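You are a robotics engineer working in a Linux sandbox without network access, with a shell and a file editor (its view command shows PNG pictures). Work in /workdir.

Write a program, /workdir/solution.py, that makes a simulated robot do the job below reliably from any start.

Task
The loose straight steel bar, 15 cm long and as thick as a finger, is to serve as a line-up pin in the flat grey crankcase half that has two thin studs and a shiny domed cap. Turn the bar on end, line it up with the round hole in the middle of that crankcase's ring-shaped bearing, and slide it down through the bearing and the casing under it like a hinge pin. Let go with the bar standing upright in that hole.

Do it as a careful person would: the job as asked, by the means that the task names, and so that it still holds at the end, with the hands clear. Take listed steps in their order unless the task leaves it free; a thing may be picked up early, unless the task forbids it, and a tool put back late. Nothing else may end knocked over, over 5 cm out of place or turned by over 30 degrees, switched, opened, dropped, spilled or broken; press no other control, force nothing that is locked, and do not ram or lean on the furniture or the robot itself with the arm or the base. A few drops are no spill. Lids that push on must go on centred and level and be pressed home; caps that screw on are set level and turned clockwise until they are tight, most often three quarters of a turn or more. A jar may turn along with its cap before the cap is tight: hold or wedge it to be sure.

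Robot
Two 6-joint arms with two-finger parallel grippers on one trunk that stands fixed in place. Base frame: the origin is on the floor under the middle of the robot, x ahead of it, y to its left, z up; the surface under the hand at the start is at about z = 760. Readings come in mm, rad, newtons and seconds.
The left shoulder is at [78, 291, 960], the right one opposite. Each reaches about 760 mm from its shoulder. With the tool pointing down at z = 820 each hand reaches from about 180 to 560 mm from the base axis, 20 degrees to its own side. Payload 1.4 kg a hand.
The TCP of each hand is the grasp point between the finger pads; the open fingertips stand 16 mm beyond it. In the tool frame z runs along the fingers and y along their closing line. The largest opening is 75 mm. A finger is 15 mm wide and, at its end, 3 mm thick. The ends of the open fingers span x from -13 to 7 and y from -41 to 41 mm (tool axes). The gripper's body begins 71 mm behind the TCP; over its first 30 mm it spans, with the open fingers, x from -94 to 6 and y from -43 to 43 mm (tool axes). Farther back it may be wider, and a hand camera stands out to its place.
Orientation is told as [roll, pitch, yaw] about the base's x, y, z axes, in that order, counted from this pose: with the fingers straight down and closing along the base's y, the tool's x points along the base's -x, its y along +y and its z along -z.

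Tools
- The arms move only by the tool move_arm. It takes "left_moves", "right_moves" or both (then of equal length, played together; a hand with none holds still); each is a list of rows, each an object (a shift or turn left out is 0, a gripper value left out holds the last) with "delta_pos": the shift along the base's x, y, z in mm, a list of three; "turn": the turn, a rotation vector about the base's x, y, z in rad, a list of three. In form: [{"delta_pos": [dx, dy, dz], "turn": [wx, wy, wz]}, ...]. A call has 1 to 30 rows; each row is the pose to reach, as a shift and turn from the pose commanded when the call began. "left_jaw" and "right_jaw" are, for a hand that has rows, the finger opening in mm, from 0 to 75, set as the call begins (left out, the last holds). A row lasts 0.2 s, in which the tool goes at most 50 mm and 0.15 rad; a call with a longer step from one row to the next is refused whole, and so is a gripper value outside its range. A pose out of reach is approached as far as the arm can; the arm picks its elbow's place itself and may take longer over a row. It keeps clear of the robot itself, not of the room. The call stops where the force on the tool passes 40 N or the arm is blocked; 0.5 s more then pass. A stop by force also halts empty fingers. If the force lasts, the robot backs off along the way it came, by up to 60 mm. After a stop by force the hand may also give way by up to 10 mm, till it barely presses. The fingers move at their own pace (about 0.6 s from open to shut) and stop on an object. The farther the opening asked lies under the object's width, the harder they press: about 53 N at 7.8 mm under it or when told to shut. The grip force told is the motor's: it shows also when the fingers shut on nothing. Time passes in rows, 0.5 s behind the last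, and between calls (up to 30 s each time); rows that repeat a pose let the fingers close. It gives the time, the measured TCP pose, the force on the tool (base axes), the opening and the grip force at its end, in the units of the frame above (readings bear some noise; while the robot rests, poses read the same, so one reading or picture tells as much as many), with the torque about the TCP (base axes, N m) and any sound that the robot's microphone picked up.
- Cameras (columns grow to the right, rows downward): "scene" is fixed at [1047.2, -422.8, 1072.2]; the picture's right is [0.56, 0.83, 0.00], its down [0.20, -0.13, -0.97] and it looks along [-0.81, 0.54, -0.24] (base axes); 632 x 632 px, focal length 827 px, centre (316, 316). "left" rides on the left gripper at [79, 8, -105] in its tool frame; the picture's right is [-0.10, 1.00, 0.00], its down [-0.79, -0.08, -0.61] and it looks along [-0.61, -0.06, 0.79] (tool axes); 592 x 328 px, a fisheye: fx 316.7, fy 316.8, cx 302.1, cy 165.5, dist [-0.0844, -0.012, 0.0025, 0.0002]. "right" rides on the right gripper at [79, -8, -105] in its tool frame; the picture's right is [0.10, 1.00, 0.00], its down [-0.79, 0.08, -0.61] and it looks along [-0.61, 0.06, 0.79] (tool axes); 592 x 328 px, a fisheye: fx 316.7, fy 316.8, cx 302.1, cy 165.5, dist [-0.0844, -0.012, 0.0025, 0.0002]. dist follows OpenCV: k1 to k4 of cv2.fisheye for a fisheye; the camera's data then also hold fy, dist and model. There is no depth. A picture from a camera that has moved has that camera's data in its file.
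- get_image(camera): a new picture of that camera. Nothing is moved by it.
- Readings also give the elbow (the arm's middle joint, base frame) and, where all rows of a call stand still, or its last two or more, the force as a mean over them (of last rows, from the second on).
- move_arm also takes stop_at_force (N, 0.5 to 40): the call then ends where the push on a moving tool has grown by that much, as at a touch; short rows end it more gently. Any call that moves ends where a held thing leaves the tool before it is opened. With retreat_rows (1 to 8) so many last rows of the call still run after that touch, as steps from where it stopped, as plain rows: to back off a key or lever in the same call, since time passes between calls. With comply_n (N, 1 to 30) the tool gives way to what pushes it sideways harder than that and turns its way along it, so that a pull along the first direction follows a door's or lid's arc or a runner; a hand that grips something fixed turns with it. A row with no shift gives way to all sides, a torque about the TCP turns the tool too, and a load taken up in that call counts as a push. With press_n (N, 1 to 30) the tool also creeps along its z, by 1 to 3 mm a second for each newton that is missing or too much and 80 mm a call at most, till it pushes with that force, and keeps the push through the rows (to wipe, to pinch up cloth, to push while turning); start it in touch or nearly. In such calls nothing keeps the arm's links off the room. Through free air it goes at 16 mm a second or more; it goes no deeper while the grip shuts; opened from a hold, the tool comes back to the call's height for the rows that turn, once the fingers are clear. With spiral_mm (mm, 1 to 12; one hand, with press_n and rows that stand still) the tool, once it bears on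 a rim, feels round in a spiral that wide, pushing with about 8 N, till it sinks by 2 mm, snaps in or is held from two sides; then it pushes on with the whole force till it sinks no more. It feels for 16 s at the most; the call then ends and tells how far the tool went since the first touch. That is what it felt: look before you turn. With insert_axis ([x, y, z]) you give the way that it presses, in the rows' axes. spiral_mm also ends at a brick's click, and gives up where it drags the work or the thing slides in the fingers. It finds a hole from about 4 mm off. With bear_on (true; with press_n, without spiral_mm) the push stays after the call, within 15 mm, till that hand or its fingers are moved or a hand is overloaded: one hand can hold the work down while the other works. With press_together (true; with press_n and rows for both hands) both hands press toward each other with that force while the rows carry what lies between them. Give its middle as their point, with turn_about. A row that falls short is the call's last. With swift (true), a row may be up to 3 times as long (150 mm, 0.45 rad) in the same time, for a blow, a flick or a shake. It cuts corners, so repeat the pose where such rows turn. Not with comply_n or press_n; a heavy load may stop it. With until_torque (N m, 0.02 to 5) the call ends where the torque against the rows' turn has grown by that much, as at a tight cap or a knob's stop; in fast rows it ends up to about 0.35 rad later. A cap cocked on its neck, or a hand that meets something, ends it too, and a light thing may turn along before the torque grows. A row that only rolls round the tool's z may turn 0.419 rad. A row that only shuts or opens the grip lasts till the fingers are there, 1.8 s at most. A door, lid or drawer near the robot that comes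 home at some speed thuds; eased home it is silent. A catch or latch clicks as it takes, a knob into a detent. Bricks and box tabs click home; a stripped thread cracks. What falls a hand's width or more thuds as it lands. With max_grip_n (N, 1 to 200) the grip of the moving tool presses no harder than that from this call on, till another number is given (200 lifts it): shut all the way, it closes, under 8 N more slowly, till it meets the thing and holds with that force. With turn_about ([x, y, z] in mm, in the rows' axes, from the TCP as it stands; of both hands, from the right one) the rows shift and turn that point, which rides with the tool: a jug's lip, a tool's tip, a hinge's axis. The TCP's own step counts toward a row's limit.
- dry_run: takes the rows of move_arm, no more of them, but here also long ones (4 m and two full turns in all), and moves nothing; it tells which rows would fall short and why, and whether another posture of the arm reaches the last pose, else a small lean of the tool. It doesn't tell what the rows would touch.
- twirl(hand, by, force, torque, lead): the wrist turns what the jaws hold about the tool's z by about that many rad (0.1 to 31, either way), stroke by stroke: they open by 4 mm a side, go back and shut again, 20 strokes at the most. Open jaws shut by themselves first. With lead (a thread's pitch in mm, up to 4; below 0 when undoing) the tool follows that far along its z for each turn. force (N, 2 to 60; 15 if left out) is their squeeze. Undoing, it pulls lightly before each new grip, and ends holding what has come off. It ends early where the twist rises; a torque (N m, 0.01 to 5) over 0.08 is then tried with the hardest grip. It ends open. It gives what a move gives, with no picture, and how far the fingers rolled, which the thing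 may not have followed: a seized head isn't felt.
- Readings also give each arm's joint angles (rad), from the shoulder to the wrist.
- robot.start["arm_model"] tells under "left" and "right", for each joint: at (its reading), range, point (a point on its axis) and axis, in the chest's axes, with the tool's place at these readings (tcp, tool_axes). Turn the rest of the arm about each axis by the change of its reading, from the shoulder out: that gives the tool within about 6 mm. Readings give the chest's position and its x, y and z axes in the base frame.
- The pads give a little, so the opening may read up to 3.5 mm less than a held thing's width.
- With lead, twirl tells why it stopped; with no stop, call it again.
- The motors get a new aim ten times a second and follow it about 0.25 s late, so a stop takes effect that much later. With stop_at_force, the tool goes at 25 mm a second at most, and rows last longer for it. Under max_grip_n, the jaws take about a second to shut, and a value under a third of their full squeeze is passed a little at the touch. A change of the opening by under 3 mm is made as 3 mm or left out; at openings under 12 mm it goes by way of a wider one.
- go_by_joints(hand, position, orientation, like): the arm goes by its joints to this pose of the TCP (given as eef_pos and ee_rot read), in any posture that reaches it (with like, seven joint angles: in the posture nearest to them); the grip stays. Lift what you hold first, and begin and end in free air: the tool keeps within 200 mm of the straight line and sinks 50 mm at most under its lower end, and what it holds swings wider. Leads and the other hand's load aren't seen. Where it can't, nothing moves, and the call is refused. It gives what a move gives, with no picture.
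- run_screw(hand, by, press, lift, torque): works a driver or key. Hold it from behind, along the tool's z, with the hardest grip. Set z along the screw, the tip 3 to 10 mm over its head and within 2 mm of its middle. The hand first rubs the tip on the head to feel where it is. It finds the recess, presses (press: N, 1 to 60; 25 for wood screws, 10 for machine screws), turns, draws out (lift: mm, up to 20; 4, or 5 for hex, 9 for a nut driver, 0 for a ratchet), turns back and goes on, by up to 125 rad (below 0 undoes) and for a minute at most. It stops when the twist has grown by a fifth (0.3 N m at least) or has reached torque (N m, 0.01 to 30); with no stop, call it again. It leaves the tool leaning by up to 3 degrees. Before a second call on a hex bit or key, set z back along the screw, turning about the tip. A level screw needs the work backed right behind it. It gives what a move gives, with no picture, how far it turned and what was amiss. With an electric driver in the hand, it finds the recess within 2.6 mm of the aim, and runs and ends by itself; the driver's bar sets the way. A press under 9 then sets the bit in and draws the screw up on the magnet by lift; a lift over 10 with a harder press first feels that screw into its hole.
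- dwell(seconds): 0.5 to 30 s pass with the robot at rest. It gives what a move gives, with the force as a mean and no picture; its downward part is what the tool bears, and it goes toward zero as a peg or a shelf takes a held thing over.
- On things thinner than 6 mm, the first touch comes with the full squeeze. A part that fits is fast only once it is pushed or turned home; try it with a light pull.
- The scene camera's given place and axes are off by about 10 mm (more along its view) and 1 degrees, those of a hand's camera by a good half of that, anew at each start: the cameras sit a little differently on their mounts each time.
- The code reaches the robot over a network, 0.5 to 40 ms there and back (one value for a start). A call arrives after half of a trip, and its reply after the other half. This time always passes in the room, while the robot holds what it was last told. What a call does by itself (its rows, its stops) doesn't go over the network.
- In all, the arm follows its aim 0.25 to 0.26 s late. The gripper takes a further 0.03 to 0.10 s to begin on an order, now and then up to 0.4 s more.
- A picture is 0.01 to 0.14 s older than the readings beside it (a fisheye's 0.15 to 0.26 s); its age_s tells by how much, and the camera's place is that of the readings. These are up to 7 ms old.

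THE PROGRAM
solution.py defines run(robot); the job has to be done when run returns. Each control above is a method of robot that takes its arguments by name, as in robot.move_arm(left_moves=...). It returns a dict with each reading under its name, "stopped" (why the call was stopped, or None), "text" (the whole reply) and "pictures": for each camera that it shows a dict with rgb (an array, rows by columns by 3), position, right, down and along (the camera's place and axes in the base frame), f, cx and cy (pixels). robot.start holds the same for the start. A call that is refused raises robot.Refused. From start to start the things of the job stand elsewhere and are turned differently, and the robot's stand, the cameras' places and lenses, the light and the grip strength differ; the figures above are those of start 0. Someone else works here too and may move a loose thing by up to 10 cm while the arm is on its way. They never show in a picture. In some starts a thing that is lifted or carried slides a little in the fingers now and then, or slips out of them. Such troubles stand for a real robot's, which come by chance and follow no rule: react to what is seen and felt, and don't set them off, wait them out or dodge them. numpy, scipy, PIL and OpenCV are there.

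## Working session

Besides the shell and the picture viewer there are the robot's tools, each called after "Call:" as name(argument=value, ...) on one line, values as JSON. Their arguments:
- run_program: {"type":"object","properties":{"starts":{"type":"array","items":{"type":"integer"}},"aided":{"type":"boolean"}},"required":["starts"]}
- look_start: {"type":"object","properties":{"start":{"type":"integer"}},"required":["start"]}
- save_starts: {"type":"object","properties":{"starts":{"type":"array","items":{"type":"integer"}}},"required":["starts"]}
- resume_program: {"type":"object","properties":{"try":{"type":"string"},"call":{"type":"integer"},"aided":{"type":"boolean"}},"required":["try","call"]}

Start 0 reads:
t: 0.0
left_eef_pos: [296.2, 151.9, 967.9]
left_ee_rot: [0.005, 0.01, 0.0]
left_ft_force: [0.2, 0.7, -0.3]
left_wrist_torque: [0.03, 0.0, 0.01]
left_width: 75.0
left_gripper_force: 0.0
left_joint angles: [0.485, 0.182, 0.0, 1.677, 1.295, 1.571, 0.485]
left_elbow: [119.8, 268.1, 1219.8]
right_eef_pos: [299.4, -145.1, 1004.9]
right_ee_rot: [0.005, 0.004, 0.001]
right_ft_force: [1.3, -0.2, 0.2]
right_wrist_torque: [-0.01, -0.02, -0.02]
right_width: 75.0
right_gripper_force: 0.0
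right_joint angles: [0.497, 0.201, 0.0, 1.508, 1.436, 1.564, 0.496]
right_elbow: [123.9, -264.9, 1219.3]
chest position: [-0.0, -0.0, 960.0]
chest axes: [[1.0, -0.0002, 0.0], [0.0002, 1.0, 0.0], [0.0, 0.0, 1.0]]
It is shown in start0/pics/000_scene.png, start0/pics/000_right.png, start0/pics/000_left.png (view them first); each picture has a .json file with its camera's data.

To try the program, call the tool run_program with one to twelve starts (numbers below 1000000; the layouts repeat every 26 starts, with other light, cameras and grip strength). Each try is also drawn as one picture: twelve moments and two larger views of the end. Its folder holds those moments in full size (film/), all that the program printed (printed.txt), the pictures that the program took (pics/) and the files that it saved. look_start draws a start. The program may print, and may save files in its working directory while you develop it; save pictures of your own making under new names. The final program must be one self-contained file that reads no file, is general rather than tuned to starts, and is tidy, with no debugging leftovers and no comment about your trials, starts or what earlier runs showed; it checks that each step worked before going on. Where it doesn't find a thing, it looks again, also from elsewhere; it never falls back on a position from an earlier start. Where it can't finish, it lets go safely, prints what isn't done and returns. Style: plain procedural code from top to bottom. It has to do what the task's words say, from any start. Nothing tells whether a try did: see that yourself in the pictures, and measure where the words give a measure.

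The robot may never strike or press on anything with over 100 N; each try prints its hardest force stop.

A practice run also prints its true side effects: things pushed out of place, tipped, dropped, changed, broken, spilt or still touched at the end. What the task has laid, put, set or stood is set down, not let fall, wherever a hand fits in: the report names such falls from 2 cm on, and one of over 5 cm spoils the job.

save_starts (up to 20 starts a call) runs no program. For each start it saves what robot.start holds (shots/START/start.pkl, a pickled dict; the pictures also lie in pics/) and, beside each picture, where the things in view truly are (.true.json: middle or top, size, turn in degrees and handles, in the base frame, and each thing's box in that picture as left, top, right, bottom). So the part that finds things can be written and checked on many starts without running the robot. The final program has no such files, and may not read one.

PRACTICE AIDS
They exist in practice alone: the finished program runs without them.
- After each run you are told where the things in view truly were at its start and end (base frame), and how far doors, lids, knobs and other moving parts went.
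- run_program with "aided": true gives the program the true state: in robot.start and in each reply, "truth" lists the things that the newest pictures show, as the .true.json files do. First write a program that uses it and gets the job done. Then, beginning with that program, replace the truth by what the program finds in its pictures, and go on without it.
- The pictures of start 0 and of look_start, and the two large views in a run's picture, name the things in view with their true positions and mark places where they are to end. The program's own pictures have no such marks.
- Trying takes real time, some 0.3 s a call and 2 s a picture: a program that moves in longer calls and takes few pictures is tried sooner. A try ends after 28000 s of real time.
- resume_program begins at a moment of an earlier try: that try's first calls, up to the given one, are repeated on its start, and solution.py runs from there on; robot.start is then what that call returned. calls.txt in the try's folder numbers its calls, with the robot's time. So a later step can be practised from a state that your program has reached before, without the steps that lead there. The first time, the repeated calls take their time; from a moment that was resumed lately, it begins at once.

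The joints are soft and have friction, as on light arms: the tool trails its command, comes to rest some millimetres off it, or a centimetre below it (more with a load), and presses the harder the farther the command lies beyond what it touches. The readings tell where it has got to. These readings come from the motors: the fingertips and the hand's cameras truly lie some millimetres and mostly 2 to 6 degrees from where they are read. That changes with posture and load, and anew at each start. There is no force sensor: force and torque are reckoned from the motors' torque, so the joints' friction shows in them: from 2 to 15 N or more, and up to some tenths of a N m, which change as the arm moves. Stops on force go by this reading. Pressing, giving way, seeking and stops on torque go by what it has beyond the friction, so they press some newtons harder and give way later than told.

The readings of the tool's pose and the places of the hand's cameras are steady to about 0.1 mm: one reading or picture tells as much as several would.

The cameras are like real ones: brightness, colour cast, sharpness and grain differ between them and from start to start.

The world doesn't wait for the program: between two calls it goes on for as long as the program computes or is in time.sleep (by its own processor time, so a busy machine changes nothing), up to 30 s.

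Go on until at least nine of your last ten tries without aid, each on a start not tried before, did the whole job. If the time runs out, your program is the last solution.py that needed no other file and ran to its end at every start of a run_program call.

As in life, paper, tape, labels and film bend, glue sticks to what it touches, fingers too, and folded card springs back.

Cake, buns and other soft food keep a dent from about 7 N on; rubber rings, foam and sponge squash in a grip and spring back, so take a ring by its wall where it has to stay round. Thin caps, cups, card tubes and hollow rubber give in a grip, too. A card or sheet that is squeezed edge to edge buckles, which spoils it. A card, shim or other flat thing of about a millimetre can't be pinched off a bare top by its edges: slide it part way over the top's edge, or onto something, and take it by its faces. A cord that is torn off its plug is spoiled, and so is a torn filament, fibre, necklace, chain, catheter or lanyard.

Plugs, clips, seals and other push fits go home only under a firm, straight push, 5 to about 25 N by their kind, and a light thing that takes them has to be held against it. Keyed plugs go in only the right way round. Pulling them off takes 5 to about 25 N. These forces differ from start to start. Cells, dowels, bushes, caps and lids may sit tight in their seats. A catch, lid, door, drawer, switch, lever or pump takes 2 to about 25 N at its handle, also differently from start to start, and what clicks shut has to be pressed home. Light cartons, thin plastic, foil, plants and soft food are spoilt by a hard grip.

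```bash
cd /workdir; ls -laR . | head -50; cat start0/pics/*.json; nproc; free -g; python3 -c "import cv2, numpy, scipy; print(cv2.__version__, numpy.__version__, scipy.__version__)"
```

```text
.:
total 16
drwxr-xr-x  4 agent agent 4096 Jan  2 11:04 .
drwxr-xr-x 22 root  root  4096 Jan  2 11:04 ..
drwxr-xr-x  2 agent agent 4096 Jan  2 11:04 pics
drwxr-xr-x  3 agent agent 4096 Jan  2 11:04 start0

./pics:
total 8
drwxr-xr-x 2 agent agent 4096 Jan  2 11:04 .
drwxr-xr-x 4 agent agent 4096 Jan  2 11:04 ..

./start0:
total 12
drwxr-xr-x 3 agent agent 4096 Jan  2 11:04 .
drwxr-xr-x 4 agent agent 4096 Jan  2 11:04 ..
drwxr-xr-x 2 agent agent 4096 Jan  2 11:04 pics

./start0/pics:
total 1060
drwxr-xr-x 2 agent agent   4096 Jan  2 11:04 .
drwxr-xr-x 3 agent agent   4096 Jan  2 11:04 ..
-rw-r--r-- 1 agent agent    272 Jan  1  1970 000_left.json
-rw-r--r-- 1 agent agent 307979 Jan  1  1970 000_left.png
-rw-r--r-- 1 agent agent    271 Jan  1  1970 000_right.json
-rw-r--r-- 1 agent agent 243797 Jan  1  1970 000_right.png
-rw-r--r-- 1 agent agent    197 Jan  1  1970 000_scene.json
-rw-r--r-- 1 agent agent 503963 Jan  1  1970 000_scene.png
{"position": [217.5, 159.8, 1073.4], "right": [0.0992, 0.995, 0.0031], "down": [0.7927, -0.0809, 0.6042], "along": [0.6014, -0.0575, -0.7969], "f": 316.7, "cx": 302.1, "cy": 165.5, "fy": 316.8, "dist": [-0.0844, -0.012, 0.0025, 0.0002], "model": "fisheye", "age_s": 0.197}{"position": [218.8, -154.6, 1108.9], "right": [-0.0981, 0.9952, 0.0049], "down": [0.7894, 0.0748, 0.6093], "along": [0.606, 0.0636, -0.793], "f": 316.7, "cx": 302.1, "cy": 165.5, "fy": 316.8, "dist": [-0.0844, -0.012, 0.0025, 0.0002], "model": "fisheye", "age_s": 0.205}{"position": [1047.2, -422.8, 1072.2], "right": [0.5568, 0.8307, 0.0], "down": [0.1979, -0.1327, -0.9712], "along":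 [-0.8067, 0.5408, -0.2383], "f": 827.4, "cx": 316.0, "cy": 316.0, "age_s": 0.111}2
               total        used        free      shared  buff/cache   available
Mem:               3           0           3           0           0           3
Swap:              0           0           0
4.12.0 2.3.5 1.16.1
```

View /workdir/start0/pics/000_scene.png

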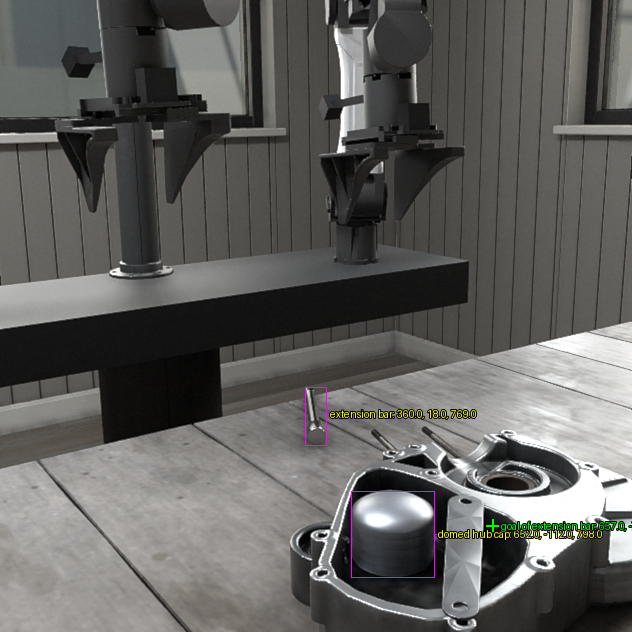

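View /workdir/start0/pics/000_right.png

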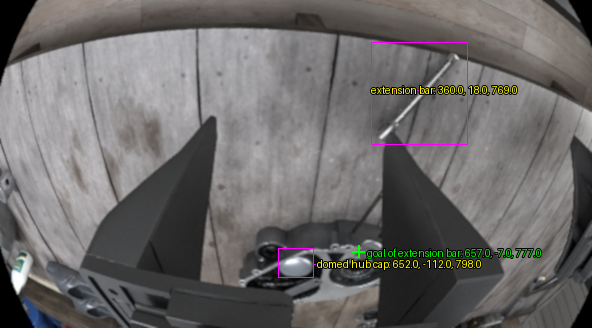

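View /workdir/start0/pics/000_left.png

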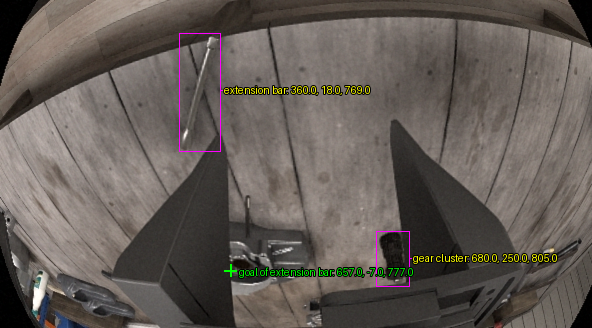

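Call:
save_starts(starts=[0,1,2,3,4,5,6,7,8,9,10,11,12])

```text
shots/0: start.pkl, pics/000_scene.true.json, pics/000_right.true.json, pics/000_left.true.json
shots/1: start.pkl, pics/000_scene.true.json, pics/000_right.true.json, pics/000_left.true.json
shots/2: start.pkl, pics/000_scene.true.json, pics/000_right.true.json, pics/000_left.true.json
shots/3: start.pkl, pics/000_scene.true.json, pics/000_right.true.json, pics/000_left.true.json
shots/4: start.pkl, pics/000_scene.true.json, pics/000_right.true.json, pics/000_left.true.json
shots/5: start.pkl, pics/000_scene.true.json, pics/000_right.true.json, pics/000_left.true.json
shots/6: start.pkl, pics/000_scene.true.json, pics/000_right.true.json, pics/000_left.true.json
shots/7: start.pkl, pics/000_scene.true.json, pics/000_right.true.json, pics/000_left.true.json
shots/8: start.pkl, pics/000_scene.true.json, pics/000_right.true.json, pics/000_left.true.json
shots/9: start.pkl, pics/000_scene.true.json, pics/000_right.true.json, pics/000_left.true.json
shots/10: start.pkl, pics/000_scene.true.json, pics/000_right.true.json, pics/000_left.true.json
shots/11: start.pkl, pics/000_scene.true.json, pics/000_right.true.json, pics/000_left.true.json
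shots/12: start.pkl, pics/000_scene.true.json, pics/000_right.true.json, pics/000_left.true.json
```

Call:
look_start(start=1)

```text
t: 0.0
left_eef_pos: [301.0, 146.6, 988.9]
left_ee_rot: [0.005, -0.007, -0.002]
left_ft_force: [0.2, 0.2, 0.2]
left_wrist_torque: [-0.03, -0.02, 0.0]
left_width: 75.0
left_gripper_force: 0.0
left_joint angles: [0.497, 0.194, 0.0, 1.576, 1.37, 1.58, 0.497]
left_elbow: [122.1, 266.0, 1219.0]
right_eef_pos: [265.7, -65.2, 999.8]
right_ee_rot: [-0.002, -0.005, 0.002]
right_ft_force: [0.7, -0.2, 0.8]
right_wrist_torque: [-0.04, -0.02, -0.01]
right_width: 75.0
right_gripper_force: 0.2
right_joint angles: [0.757, 0.274, 0.0, 1.433, 1.431, 1.576, 0.756]
right_elbow: [126.0, -236.9, 1214.0]
chest position: [-0.2, -0.0, 960.0]
chest axes: [[1.0, -0.0002, 0.0], [0.0002, 1.0, 0.0], [0.0, 0.0, 1.0]]
pictures: runs/002_start1/pics/000_scene.png, runs/002_start1/pics/000_right.png, runs/002_start1/pics/000_left.png
```

```bash
cd /workdir; ls -R shots/0 runs; for f in shots/0/pics/*.true.json; do echo $f; cat $f; echo; done; python3 - <<'E'
import pickle, numpy as np
d=pickle.load(open('shots/0/start.pkl','rb'))
def show(x,ind=0):
    for k,v in x.items():
        if isinstance(v,dict):
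            print(' '*ind+k+':'); show(v,ind+2)
        elif isinstance(v,np.ndarray) and v.size>20: print(' '*ind+k, v.shape, v.dtype)
        else: print(' '*ind+k, repr(v))
show(d)
E
```

```text
runs:
002_start1

runs/002_start1:
pics

runs/002_start1/pics:
000_left.json
000_left.png
000_right.json
000_right.png
000_scene.json
000_scene.png

shots/0:
pics
start.pkl

shots/0/pics:
000_left.json
000_left.png
000_left.true.json
000_right.json
000_right.png
000_right.true.json
000_scene.json
000_scene.png
000_scene.true.json
shots/0/pics/000_left.true.json
{"time_s": 0.0, "things": [{"name": "extension bar", "centre": [360.0, 18.0, 769.0], "size": [150.0, 18.0, 19.0], "yaw": 149.0, "tilt": 1, "foot_top_z": [760.0, 779.0], "box": [179, 33, 220, 151]}, {"name": "stator seat on the outer side of the flywheel side", "top": [657.0, -7.0, 777.0], "size": [98.0, 98.0], "yaw": -90.0}, {"name": "domed hub cap", "centre": [652.0, -112.0, 798.0], "size": [56.0, 56.0, 41.0], "yaw": -90.0, "tilt": 0, "foot_top_z": [778.0, 819.0]}, {"name": "gear cluster", "centre": [680.0, 250.0, 805.0], "size": [40.0, 39.0, 90.0], "yaw": -90.0, "tilt": 0, "foot_top_z": [760.0, 850.0], "box": [376, 231, 409, 286]}]}
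shots/0/pics/000_right.true.json
{"time_s": 0.0, "things": [{"name": "extension bar", "centre": [360.0, 18.0, 769.0], "size": [150.0, 18.0, 19.0], "yaw": 149.0, "tilt": 1, "foot_top_z": [760.0, 779.0], "box": [371, 42, 467, 144]}, {"name": "stator seat on the outer side of the flywheel side", "top": [657.0, -7.0, 777.0], "size": [98.0, 98.0], "yaw": -90.0}, {"name": "domed hub cap", "centre": [652.0, -112.0, 798.0], "size": [56.0, 56.0, 41.0], "yaw": -90.0, "tilt": 0, "foot_top_z": [778.0, 819.0], "box": [278, 248, 313, 277]}, {"name": "gear cluster", "centre": [680.0, 250.0, 805.0], "size": [40.0, 39.0, 90.0], "yaw": -90.0, "tilt": 0, "foot_top_z": [760.0, 850.0]}]}
shots/0/pics/000_scene.true.json
{"time_s": 0.0, "things": [{"name": "extension bar", "centre": [360.0, 18.0, 769.0], "size": [150.0, 18.0, 19.0], "yaw": 149.0, "tilt": 1, "foot_top_z": [760.0, 779.0], "box": [305, 387, 326, 445]}, {"name": "stator seat on the outer side of the flywheel side", "top": [657.0, -7.0, 777.0], "size": [98.0, 98.0], "yaw": -90.0}, {"name": "domed hub cap", "centre": [652.0, -112.0, 798.0], "size": [56.0, 56.0, 41.0], "yaw": -90.0, "tilt": 0, "foot_top_z": [778.0, 819.0], "box": [351, 491, 434, 577]}, {"name": "gear cluster", "centre": [680.0, 250.0, 805.0], "size": [40.0, 39.0, 90.0], "yaw": -90.0, "tilt": 0, "foot_top_z": [760.0, 850.0]}]}
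stopped None
text 't: 0.0\nleft_eef_pos: [296.2, 151.9, 967.9]\nleft_ee_rot: [0.005, 0.01, 0.0]\nleft_ft_force: [0.2, 0.7, -0.3]\nleft_wrist_torque: [0.03, 0.0, 0.01]\nleft_width: 75.0\nleft_gripper_force: 0.0\nleft_joint angles: [0.485, 0.182, 0.0, 1.677, 1.295, 1.571, 0.485]\nleft_elbow: [119.8, 268.1, 1219.8]\nright_eef_pos: [299.4, -145.1, 1004.9]\nright_ee_rot: [0.005, 0.004, 0.001]\nright_ft_force: [1.3, -0.2, 0.2]\nright_wrist_torque: [-0.01, -0.02, -0.02]\nright_width: 75.0\nright_gripper_force: 0.0\nright_joint angles: [0.497, 0.201, 0.0, 1.508, 1.436, 1.564, 0.496]\nright_elbow: [123.9, -264.9, 1219.3]\nchest position: [-0.0, -0.0, 960.0]\nchest axes: [[1.0, -0.0002, 0.0], [0.0002, 1.0, 0.0], [0.0, 0.0, 1.0]]'
t 0.0
left_eef_pos [296.2, 151.9, 967.9]
left_ee_rot [0.005, 0.01, 0.0]
left_ft_force [0.2, 0.7, -0.3]
left_wrist_torque [0.03, 0.0, 0.01]
left_width 75.0
left_gripper_force 0.0
left_joint angles [0.485, 0.182, 0.0, 1.677, 1.295, 1.571, 0.485]
left_elbow [119.8, 268.1, 1219.8]
right_eef_pos [299.4, -145.1, 1004.9]
right_ee_rot [0.005, 0.004, 0.001]
right_ft_force [1.3, -0.2, 0.2]
right_wrist_torque [-0.01, -0.02, -0.02]
right_width 75.0
right_gripper_force 0.0
right_joint angles [0.497, 0.201, 0.0, 1.508, 1.436, 1.564, 0.496]
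right_elbow [123.9, -264.9, 1219.3]
chest position [-0.0, -0.0, 960.0]
chest axes [[1.0, -0.0002, 0.0], [0.0002, 1.0, 0.0], [0.0, 0.0, 1.0]]
pictures:
  scene:
    position array([1047.2, -422.8, 1072.2])
    right array([0.5568, 0.8307, 0.    ])
    down array([ 0.1979, -0.1327, -0.9712])
    along array([-0.8067,  0.5408, -0.2383])
    f 827.4
    cx 316.0
    cy 316.0
    age_s 0.111
    rgb (632, 632, 3) uint8
  right:
    position array([ 218.8, -154.6, 1108.9])
    right array([-0.0981,  0.9952,  0.0049])
    down array([0.7894, 0.0748, 0.6093])
    along array([ 0.606 ,  0.0636, -0.793 ])
    f 316.7
    cx 302.1
    cy 165.5
    fy 316.8
    dist array([-0.0844, -0.012 ,  0.0025,  0.0002])
    model 'fisheye'
    age_s 0.205
    rgb (328, 592, 3) uint8
  left:
    position array([ 217.5,  159.8, 1073.4])
    right array([0.0992, 0.995 , 0.0031])
    down array([ 0.7927, -0.0809,  0.6042])
    along array([ 0.6014, -0.0575, -0.7969])
    f 316.7
    cx 302.1
    cy 165.5
    fy 316.8
    dist array([-0.0844, -0.012 ,  0.0025,  0.0002])
    model 'fisheye'
    age_s 0.197
    rgb (328, 592, 3) uint8
arm_model:
  left:
    at [0.48573, 0.18117, 0.0, 1.67674, 1.29503, 1.57045, 0.48607]
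    range [[-2.58309, 3.01942], [-1.53589, 2.05949], [0.0, 0.0], [0.03491, 3.05433], [-1.53589, 1.53589], [0.03491, 3.10669], [-2.05949, 2.05949]]
    point [[60.0, 300.0, -40.9], [77.7, 290.6, 0.0], [77.7, 290.6, 0.0], [119.7, 268.4, 259.7], [342.6, 150.8, 247.9], [376.8, 132.8, 173.4], [341.5, 151.4, 138.6]]
    axis [[0.0, 0.0, -1.0], [0.4669, 0.8843, 0.0], [0.0, 0.0, 0.0], [0.4669, 0.8843, 0.0], [0.4669, 0.8843, 0.0], [0.8843, -0.4668, -0.0112], [0.0101, -0.0049, 0.9999]]
    slides [False, False, False, False, False, False, False]
    tcp [296.2, 152.0, 8.0]
    tool_axes [[-1.0, -0.0003, 0.0101], [-0.0003, 1.0, 0.0049], [-0.0101, 0.0049, -0.9999]]
  right:
    at [0.49777, 0.20001, 0.0, 1.50709, 1.43571, 1.56416, 0.49498]
    range [[-2.58309, 3.01942], [-1.53589, 2.05949], [0.0, 0.0], [0.03491, 3.05433], [-1.53589, 1.53589], [0.03491, 3.10669], [-2.05949, 2.05949]]
    point [[60.0, -300.0, -40.9], [77.6, -290.4, 0.0], [77.6, -290.4, 0.0], [123.7, -265.4, 258.7], [344.1, -145.6, 284.9], [378.7, -126.8, 210.8], [343.9, -145.5, 175.6]]
    axis [[0.0, 0.0, 1.0], [-0.4774, 0.8787, 0.0], [0.0, 0.0, 0.0], [-0.4774, 0.8787, 0.0], [-0.4774, 0.8787, 0.0], [-0.8787, -0.4774, 0.0014], [-0.0043, 0.0051, -1.0]]
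    slides [False, False, False, False, False, False, False]
    tcp [299.3, -144.9, 44.8]
    tool_axes [[-1.0, -0.0027, 0.0043], [-0.0027, 1.0, 0.0051], [-0.0043, 0.0051, -1.0]]
```

View /workdir/runs/002_start1/pics/000_scene.png

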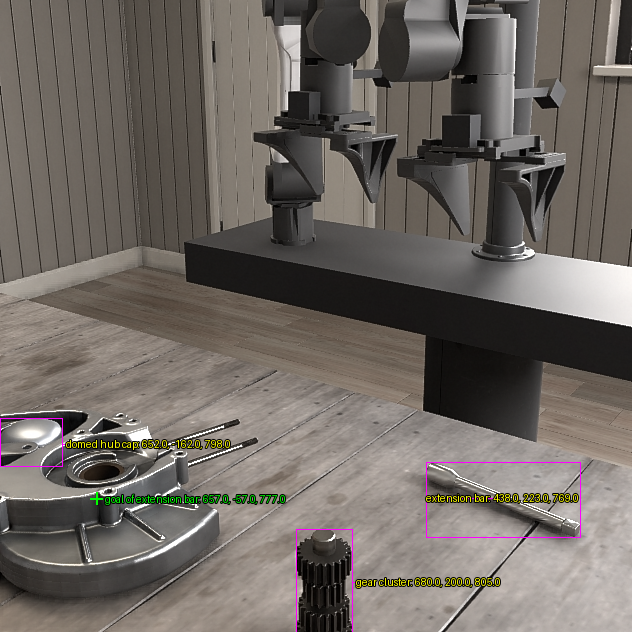

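Call:
save_starts(starts=[13,14,15,16,17,18,19,20,21,22,23,24,25])

```text
shots/13: start.pkl, pics/000_scene.true.json, pics/000_right.true.json, pics/000_left.true.json
shots/14: start.pkl, pics/000_scene.true.json, pics/000_right.true.json, pics/000_left.true.json
shots/15: start.pkl, pics/000_scene.true.json, pics/000_right.true.json, pics/000_left.true.json
shots/16: start.pkl, pics/000_scene.true.json, pics/000_right.true.json, pics/000_left.true.json
shots/17: start.pkl, pics/000_scene.true.json, pics/000_right.true.json, pics/000_left.true.json
shots/18: start.pkl, pics/000_scene.true.json, pics/000_right.true.json, pics/000_left.true.json
shots/19: start.pkl, pics/000_scene.true.json, pics/000_right.true.json, pics/000_left.true.json
shots/20: start.pkl, pics/000_scene.true.json, pics/000_right.true.json, pics/000_left.true.json
shots/21: start.pkl, pics/000_scene.true.json, pics/000_right.true.json, pics/000_left.true.json
shots/22: start.pkl, pics/000_scene.true.json, pics/000_right.true.json, pics/000_left.true.json
shots/23: start.pkl, pics/000_scene.true.json, pics/000_right.true.json, pics/000_left.true.json
shots/24: start.pkl, pics/000_scene.true.json, pics/000_right.true.json, pics/000_left.true.json
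shots/25: start.pkl, pics/000_scene.true.json, pics/000_right.true.json, pics/000_left.true.json
```

```bash
cd /workdir; mkdir -p dev; python3 - <<'E'
import pickle, numpy as np, json, cv2, glob
for s in range(26):
    try: d=pickle.load(open(f'shots/{s}/start.pkl','rb'))
    except Exception as e: continue
    th={}
    for c in ['scene','left','right']:
        for t in json.load(open(f'shots/{s}/pics/000_{c}.true.json'))['things']:
            th[t['name']]=t
    print(s, 'L',d['left_eef_pos'],'R',d['right_eef_pos'],'cam',d['pictures']['scene']['position'], d['pictures']['scene']['f'], d['pictures']['left']['f'])
    for n,t in th.items(): print('     ',n[:16],t.get('centre',t.get('top')),t['yaw'],t['size'])
E
```

```text
0 L [296.2, 151.9, 967.9] R [299.4, -145.1, 1004.9] cam [1047.2 -422.8 1072.2] 827.4 316.7
      extension bar [360.0, 18.0, 769.0] 149.0 [150.0, 18.0, 19.0]
      stator seat on t [657.0, -7.0, 777.0] -90.0 [98.0, 98.0]
      domed hub cap [652.0, -112.0, 798.0] -90.0 [56.0, 56.0, 41.0]
      gear cluster [680.0, 250.0, 805.0] -90.0 [40.0, 39.0, 90.0]
1 L [301.0, 146.6, 988.9] R [265.7, -65.2, 999.8] cam [1090.2  504.1 1187.8] 866.3 316.7
      extension bar [438.0, 223.0, 769.0] 85.0 [150.0, 18.0, 19.0]
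      stator seat on t [657.0, -57.0, 777.0] -90.0 [98.0, 98.0]
      gear cluster [680.0, 200.0, 805.0] -90.0 [40.0, 39.0, 90.0]
      domed hub cap [652.0, -162.0, 798.0] -90.0 [56.0, 56.0, 41.0]
2 L [302.2, 137.6, 968.1] R [299.1, -146.9, 967.6] cam [1251.7  627.2 1325.3] 868.2 316.7
      extension bar [461.0, 104.0, 769.0] -37.0 [150.0, 18.0, 19.0]
      stator seat on t [607.0, -107.0, 777.0] -90.0 [98.0, 98.0]
      domed hub cap [602.0, -212.0, 798.0] -90.0 [56.0, 56.0, 41.0]
      gear cluster [630.0, 150.0, 805.0] -90.0 [40.0, 39.0, 90.0]
      flywheel side cr [580.0, -150.0, 789.0] -90.0 [312.0, 293.0, 58.0]
      steel strap [677.0, -219.0, 819.0] -45.0 [144.0, 23.0, 2.0]
3 L [348.5, 184.4, 968.4] R [308.6, -126.4, 967.9] cam [1111.3  338.2 1170.8] 868.2 316.7
      extension bar [364.0, 151.0, 769.0] 16.0 [150.0, 18.0, 19.0]
      stator seat on t [657.0, -57.0, 777.0] -90.0 [98.0, 98.0]
      gear cluster [680.0, 200.0, 805.0] -90.0 [40.0, 39.0, 90.0]
      domed hub cap [652.0, -162.0, 798.0] -90.0 [56.0, 56.0, 41.0]
      flywheel side cr [630.0, -100.0, 789.0] -90.0 [312.0, 293.0, 58.0]
      steel strap [727.0, -169.0, 819.0] -45.0 [144.0, 23.0, 2.0]
4 L [281.5, 177.8, 997.6] R [302.8, -138.2, 968.1] cam [  66.5  735.5 1177.9] 787.4 316.7
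      extension bar [287.0, 124.0, 769.0] 128.0 [150.0, 18.0, 19.0]
      stator seat on t [607.0, -57.0, 777.0] -90.0 [98.0, 98.0]
      domed hub cap [602.0, -162.0, 798.0] -90.0 [56.0, 56.0, 41.0]
      flywheel side cr [580.0, -100.0, 789.0] -90.0 [312.0, 293.0, 58.0]
      steel strap [677.0, -169.0, 819.0] -45.0 [144.0, 23.0, 2.0]
      gear cluster [630.0, 200.0, 805.0] -90.0 [40.0, 39.0, 90.0]
5 L [346.7, 187.6, 968.3] R [305.0, -139.8, 968.1] cam [ -73.4 1029.1 1307.8] 868.2 316.7
      extension bar [313.0, 129.0, 769.0] 72.0 [150.0, 18.0, 19.0]
      stator seat on t [607.0, -57.0, 777.0] -90.0 [98.0, 98.0]
      gear cluster [630.0, 200.0, 805.0] -90.0 [40.0, 39.0, 90.0]
      domed hub cap [602.0, -162.0, 798.0] -90.0 [56.0, 56.0, 41.0]
      flywheel side cr [580.0, -100.0, 789.0] -90.0 [312.0, 293.0, 58.0]
      steel strap [677.0, -169.0, 819.0] -45.0 [144.0, 23.0, 2.0]
6 L [227.5, 498.0, 993.3] R [263.6, -69.9, 991.0] cam [1252.7  367.1 1266.5] 695.2 316.7
      extension bar [434.0, 237.0, 769.0] 147.0 [150.0, 18.0, 19.0]
      stator seat on t [707.0, -7.0, 777.0] -90.0 [98.0, 98.0]
      spark plug [450.0, 750.0, 810.0] -70.0 [24.0, 20.0, 74.0]
      cylinder head [450.0, 750.0, 782.0] -70.0 [128.0, 128.0, 44.0]
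7 L [318.6, 96.4, 969.6] R [251.7, -102.9, 1020.2] cam [ 598.  -739.3 1049.2] 767.5 316.7
      extension bar [396.0, 58.0, 769.0] 126.0 [150.0, 18.0, 19.0]
      stator seat on t [657.0, -57.0, 777.0] -90.0 [98.0, 98.0]
      gear cluster [680.0, 200.0, 805.0] -90.0 [40.0, 39.0, 90.0]
      flywheel side cr [630.0, -100.0, 789.0] -90.0 [312.0, 293.0, 58.0]
8 L [303.1, 136.3, 968.5] R [317.0, -107.0, 969.1] cam [ 513.2 -734.3 1137.5] 712.1 316.7
      extension bar [389.0, 29.0, 769.0] -152.0 [150.0, 18.0, 19.0]
      stator seat on t [657.0, -57.0, 777.0] -90.0 [98.0, 98.0]
      domed hub cap [652.0, -162.0, 798.0] -90.0 [56.0, 56.0, 41.0]
      flywheel side cr [630.0, -100.0, 789.0] -90.0 [312.0, 293.0, 58.0]
      gear cluster [680.0, 200.0, 805.0] -90.0 [40.0, 39.0, 90.0]
      steel strap [727.0, -169.0, 819.0] -45.0 [144.0, 23.0, 2.0]
9 L [317.9, 100.4, 968.7] R [306.5, -132.0, 968.3] cam [1126.4  140.5 1097.2] 868.2 316.7
      extension bar [315.0, 61.0, 769.0] -142.0 [150.0, 18.0, 19.0]
      stator seat on t [607.0, -107.0, 777.0] -90.0 [98.0, 98.0]
      domed hub cap [602.0, -212.0, 798.0] -90.0 [56.0, 56.0, 41.0]
      gear cluster [630.0, 150.0, 805.0] -90.0 [40.0, 39.0, 90.0]
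      flywheel side cr [580.0, -150.0, 789.0] -90.0 [312.0, 293.0, 58.0]
      steel strap [677.0, -219.0, 819.0] -45.0 [144.0, 23.0, 2.0]
10 L [299.5, 146.6, 1019.1] R [310.3, -120.4, 968.0] cam [1160.5  289.5 1117.3] 868.2 316.7
      extension bar [492.0, 102.0, 769.0] -116.0 [150.0, 18.0, 19.0]
      stator seat on t [657.0, -107.0, 777.0] -90.0 [98.0, 98.0]
      domed hub cap [652.0, -212.0, 798.0] -90.0 [56.0, 56.0, 41.0]
      flywheel side cr [630.0, -150.0, 789.0] -90.0 [312.0, 293.0, 58.0]
      gear cluster [680.0, 150.0, 805.0] -90.0 [40.0, 39.0, 90.0]
      steel strap [727.0, -219.0, 819.0] -45.0 [144.0, 23.0, 2.0]
11 L [322.2, 93.2, 968.7] R [340.1, -199.8, 968.3] cam [ 980.6  473.4 1211. ] 746.7 316.7
      extension bar [405.0, 46.0, 769.0] -156.0 [150.0, 18.0, 19.0]
      stator seat on t [707.0, -107.0, 777.0] -90.0 [98.0, 98.0]
      domed hub cap [702.0, -212.0, 798.0] -90.0 [56.0, 56.0, 41.0]
      flywheel side cr [680.0, -150.0, 789.0] -90.0 [312.0, 293.0, 58.0]
      gear cluster [730.0, 150.0, 805.0] -90.0 [40.0, 39.0, 90.0]
12 L [350.9, 182.8, 969.0] R [300.1, -148.4, 1014.0] cam [ 826.2  661.1 1156.7] 755.2 316.7
      extension bar [349.0, 73.0, 769.0] 65.0 [150.0, 18.0, 19.0]
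      stator seat on t [657.0, -57.0, 777.0] -90.0 [98.0, 98.0]
      gear cluster [680.0, 200.0, 805.0] -90.0 [40.0, 39.0, 90.0]
      domed hub cap [652.0, -162.0, 798.0] -90.0 [56.0, 56.0, 41.0]
      flywheel side cr [630.0, -100.0, 789.0] -90.0 [312.0, 293.0, 58.0]
13 L [309.1, 127.8, 968.0] R [348.5, -185.5, 967.8] cam [1118.4 -807.4 1332.4] 868.2 316.7
      extension bar [429.0, 29.0, 769.0] -100.0 [150.0, 18.0, 19.0]
      stator seat on t [657.0, -57.0, 777.0] -90.0 [98.0, 98.0]
      domed hub cap [652.0, -162.0, 798.0] -90.0 [56.0, 56.0, 41.0]
      flywheel side cr [630.0, -100.0, 789.0] -90.0 [312.0, 293.0, 58.0]
      steel strap [727.0, -169.0, 819.0] -45.0 [144.0, 23.0, 2.0]
      gear cluster [680.0, 200.0, 805.0] -90.0 [40.0, 39.0, 90.0]
14 L [352.7, 262.5, 968.1] R [270.1, -31.3, 968.9] cam [1144.8  228.6 1129.1] 868.2 316.7
      extension bar [327.0, 249.0, 769.0] 40.0 [150.0, 18.0, 19.0]
      stator seat on t [607.0, -7.0, 777.0] -90.0 [98.0, 98.0]
      gear cluster [630.0, 250.0, 805.0] -90.0 [40.0, 39.0, 90.0]
      domed hub cap [602.0, -112.0, 798.0] -90.0 [56.0, 56.0, 41.0]
      flywheel side cr [580.0, -50.0, 789.0] -90.0 [312.0, 293.0, 58.0]
      steel strap [677.0, -119.0, 819.0] -45.0 [144.0, 23.0, 2.0]
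15 L [296.2, 152.2, 1023.9] R [314.5, -109.0, 968.5] cam [1219.1  204.7 1120.5] 868.2 316.7
      extension bar [417.0, 72.0, 769.0] -166.0 [150.0, 18.0, 19.0]
      stator seat on t [707.0, -107.0, 777.0] -90.0 [98.0, 98.0]
      domed hub cap [702.0, -212.0, 798.0] -90.0 [56.0, 56.0, 41.0]
16 L [298.9, 147.3, 989.5] R [306.7, -127.9, 967.8] cam [1063.6  407.1 1222.6] 868.2 316.7
      extension bar [351.0, 155.0, 769.0] 148.0 [150.0, 18.0, 19.0]
      stator seat on t [657.0, -57.0, 777.0] -90.0 [98.0, 98.0]
      domed hub cap [652.0, -162.0, 798.0] -90.0 [56.0, 56.0, 41.0]
      flywheel side cr [630.0, -100.0, 789.0] -90.0 [312.0, 293.0, 58.0]
      gear cluster [680.0, 200.0, 805.0] -90.0 [40.0, 39.0, 90.0]
      steel strap [727.0, -169.0, 819.0] -45.0 [144.0, 23.0, 2.0]
17 L [327.9, 277.4, 967.8] R [260.1, -79.4, 1001.3] cam [ 203.6  829.  1067.2] 868.2 316.7
      extension bar [538.0, 271.0, 769.0] 129.0 [150.0, 18.0, 19.0]
      stator seat on t [707.0, -7.0, 777.0] -90.0 [98.0, 98.0]
      gear cluster [730.0, 250.0, 805.0] -90.0 [40.0, 39.0, 90.0]
18 L [315.6, 108.4, 968.8] R [287.7, -168.4, 996.3] cam [1036.3  437.7 1221.7] 842.1 316.7
      extension bar [428.0, 59.0, 769.0] 134.0 [150.0, 18.0, 19.0]
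      stator seat on t [707.0, -107.0, 777.0] -90.0 [98.0, 98.0]
      gear cluster [730.0, 150.0, 805.0] -90.0 [40.0, 39.0, 90.0]
19 L [305.8, 131.3, 968.3] R [301.6, -142.8, 967.8] cam [-1.0000e+00  6.9380e+02  1.1224e+03] 853.0 316.7
      extension bar [305.0, 31.0, 769.0] 13.0 [150.0, 18.0, 19.0]
      stator seat on t [607.0, -107.0, 777.0] -90.0 [98.0, 98.0]
      domed hub cap [602.0, -212.0, 798.0] -90.0 [56.0, 56.0, 41.0]
      gear cluster [630.0, 150.0, 805.0] -90.0 [40.0, 39.0, 90.0]
      flywheel side cr [580.0, -150.0, 789.0] -90.0 [312.0, 293.0, 58.0]
      steel strap [677.0, -219.0, 819.0] -45.0 [144.0, 23.0, 2.0]
20 L [299.5, 145.3, 968.2] R [258.2, -84.0, 994.9] cam [ -82.2  693.4 1139.6] 868.2 316.7
      extension bar [276.0, 89.0, 769.0] -98.0 [150.0, 18.0, 19.0]
      stator seat on t [607.0, -57.0, 777.0] -90.0 [98.0, 98.0]
      gear cluster [630.0, 200.0, 805.0] -90.0 [40.0, 39.0, 90.0]
      domed hub cap [602.0, -162.0, 798.0] -90.0 [56.0, 56.0, 41.0]
      flywheel side cr [580.0, -100.0, 789.0] -90.0 [312.0, 293.0, 58.0]
21 L [281.1, 179.8, 1015.5] R [257.7, -86.2, 1002.4] cam [1005.2  498.5 1203. ] 840.0 316.7
      extension bar [516.0, 152.0, 769.0] -168.0 [150.0, 18.0, 19.0]
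      stator seat on t [657.0, -57.0, 777.0] -90.0 [98.0, 98.0]
22 L [264.3, 70.8, 968.2] R [335.2, -208.8, 968.2] cam [ 990.3  344.6 1105.8] 868.2 316.7
      extension bar [370.0, -50.0, 769.0] 106.0 [150.0, 18.0, 19.0]
      stator seat on t [607.0, -57.0, 777.0] -90.0 [98.0, 98.0]
      domed hub cap [602.0, -162.0, 798.0] -90.0 [56.0, 56.0, 41.0]
      flywheel side cr [580.0, -100.0, 789.0] -90.0 [312.0, 293.0, 58.0]
      steel strap [677.0, -169.0, 819.0] -45.0 [144.0, 23.0, 2.0]
      gear cluster [630.0, 200.0, 805.0] -90.0 [40.0, 39.0, 90.0]
23 L [344.3, 188.8, 968.4] R [264.9, -60.9, 968.4] cam [ 935.   640.5 1201.9] 868.2 316.7
      extension bar [577.0, 166.0, 769.0] 24.0 [150.0, 18.0, 19.0]
      gear cluster [730.0, 250.0, 805.0] -90.0 [40.0, 39.0, 90.0]
24 L [347.6, 240.3, 968.1] R [309.1, -126.6, 968.1] cam [ 127.1  797.7 1063.8] 868.2 316.7
      extension bar [311.0, 110.0, 769.0] -170.0 [150.0, 18.0, 19.0]
      gear cluster [630.0, 250.0, 805.0] -90.0 [40.0, 39.0, 90.0]
      domed hub cap [602.0, -112.0, 798.0] -90.0 [56.0, 56.0, 41.0]
      flywheel side cr [580.0, -50.0, 789.0] -90.0 [312.0, 293.0, 58.0]
      steel strap [677.0, -119.0, 819.0] -45.0 [144.0, 23.0, 2.0]
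25 L [284.6, 173.6, 995.1] R [307.4, -127.4, 1009.4] cam [ 182.2  647.6 1158.9] 868.2 316.7
      extension bar [540.0, 147.0, 769.0] 14.0 [150.0, 18.0, 19.0]
      stator seat on t [657.0, -57.0, 777.0] -90.0 [98.0, 98.0]
      domed hub cap [652.0, -162.0, 798.0] -90.0 [56.0, 56.0, 41.0]
      flywheel side cr [630.0, -100.0, 789.0] -90.0 [312.0, 293.0, 58.0]
      gear cluster [680.0, 200.0, 805.0] -90.0 [40.0, 39.0, 90.0]
```

```bash
cd /workdir; python3 - <<'E'
import pickle, numpy as np, json, cv2, glob
ims=[]
for s in range(26):
    d=pickle.load(open(f'shots/{s}/start.pkl','rb'))
    im=cv2.resize(d['pictures']['scene']['rgb'][:,:,::-1],(400,400),interpolation=cv2.INTER_AREA).copy()
    cv2.putText(im,str(s),(5,25),0,0.9,(0,255,255),2)
    ims.append(im)
ims+= [np.zeros_like(ims[0])]*6
for k in range(2):
    cv2.imwrite(f'dev/scene{k}.png',np.vstack([np.hstack(ims[k*16+r*4:k*16+r*4+4]) for r in range(4 if k==0 else 3)]))
ims=[]
for s in range(12):
    d=pickle.load(open(f'shots/{s}/start.pkl','rb'))
    im=d['pictures']['left']['rgb'][::-1,::-1,::-1].copy()
    cv2.putText(im,str(s),(5,25),0,0.9,(0,255,255),2)
    ims.append(im)
cv2.imwrite('dev/left0.png',np.vstack([np.hstack(ims[r*3:r*3+3]) for r in range(4)]))
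E
```

```text
(no output)
```

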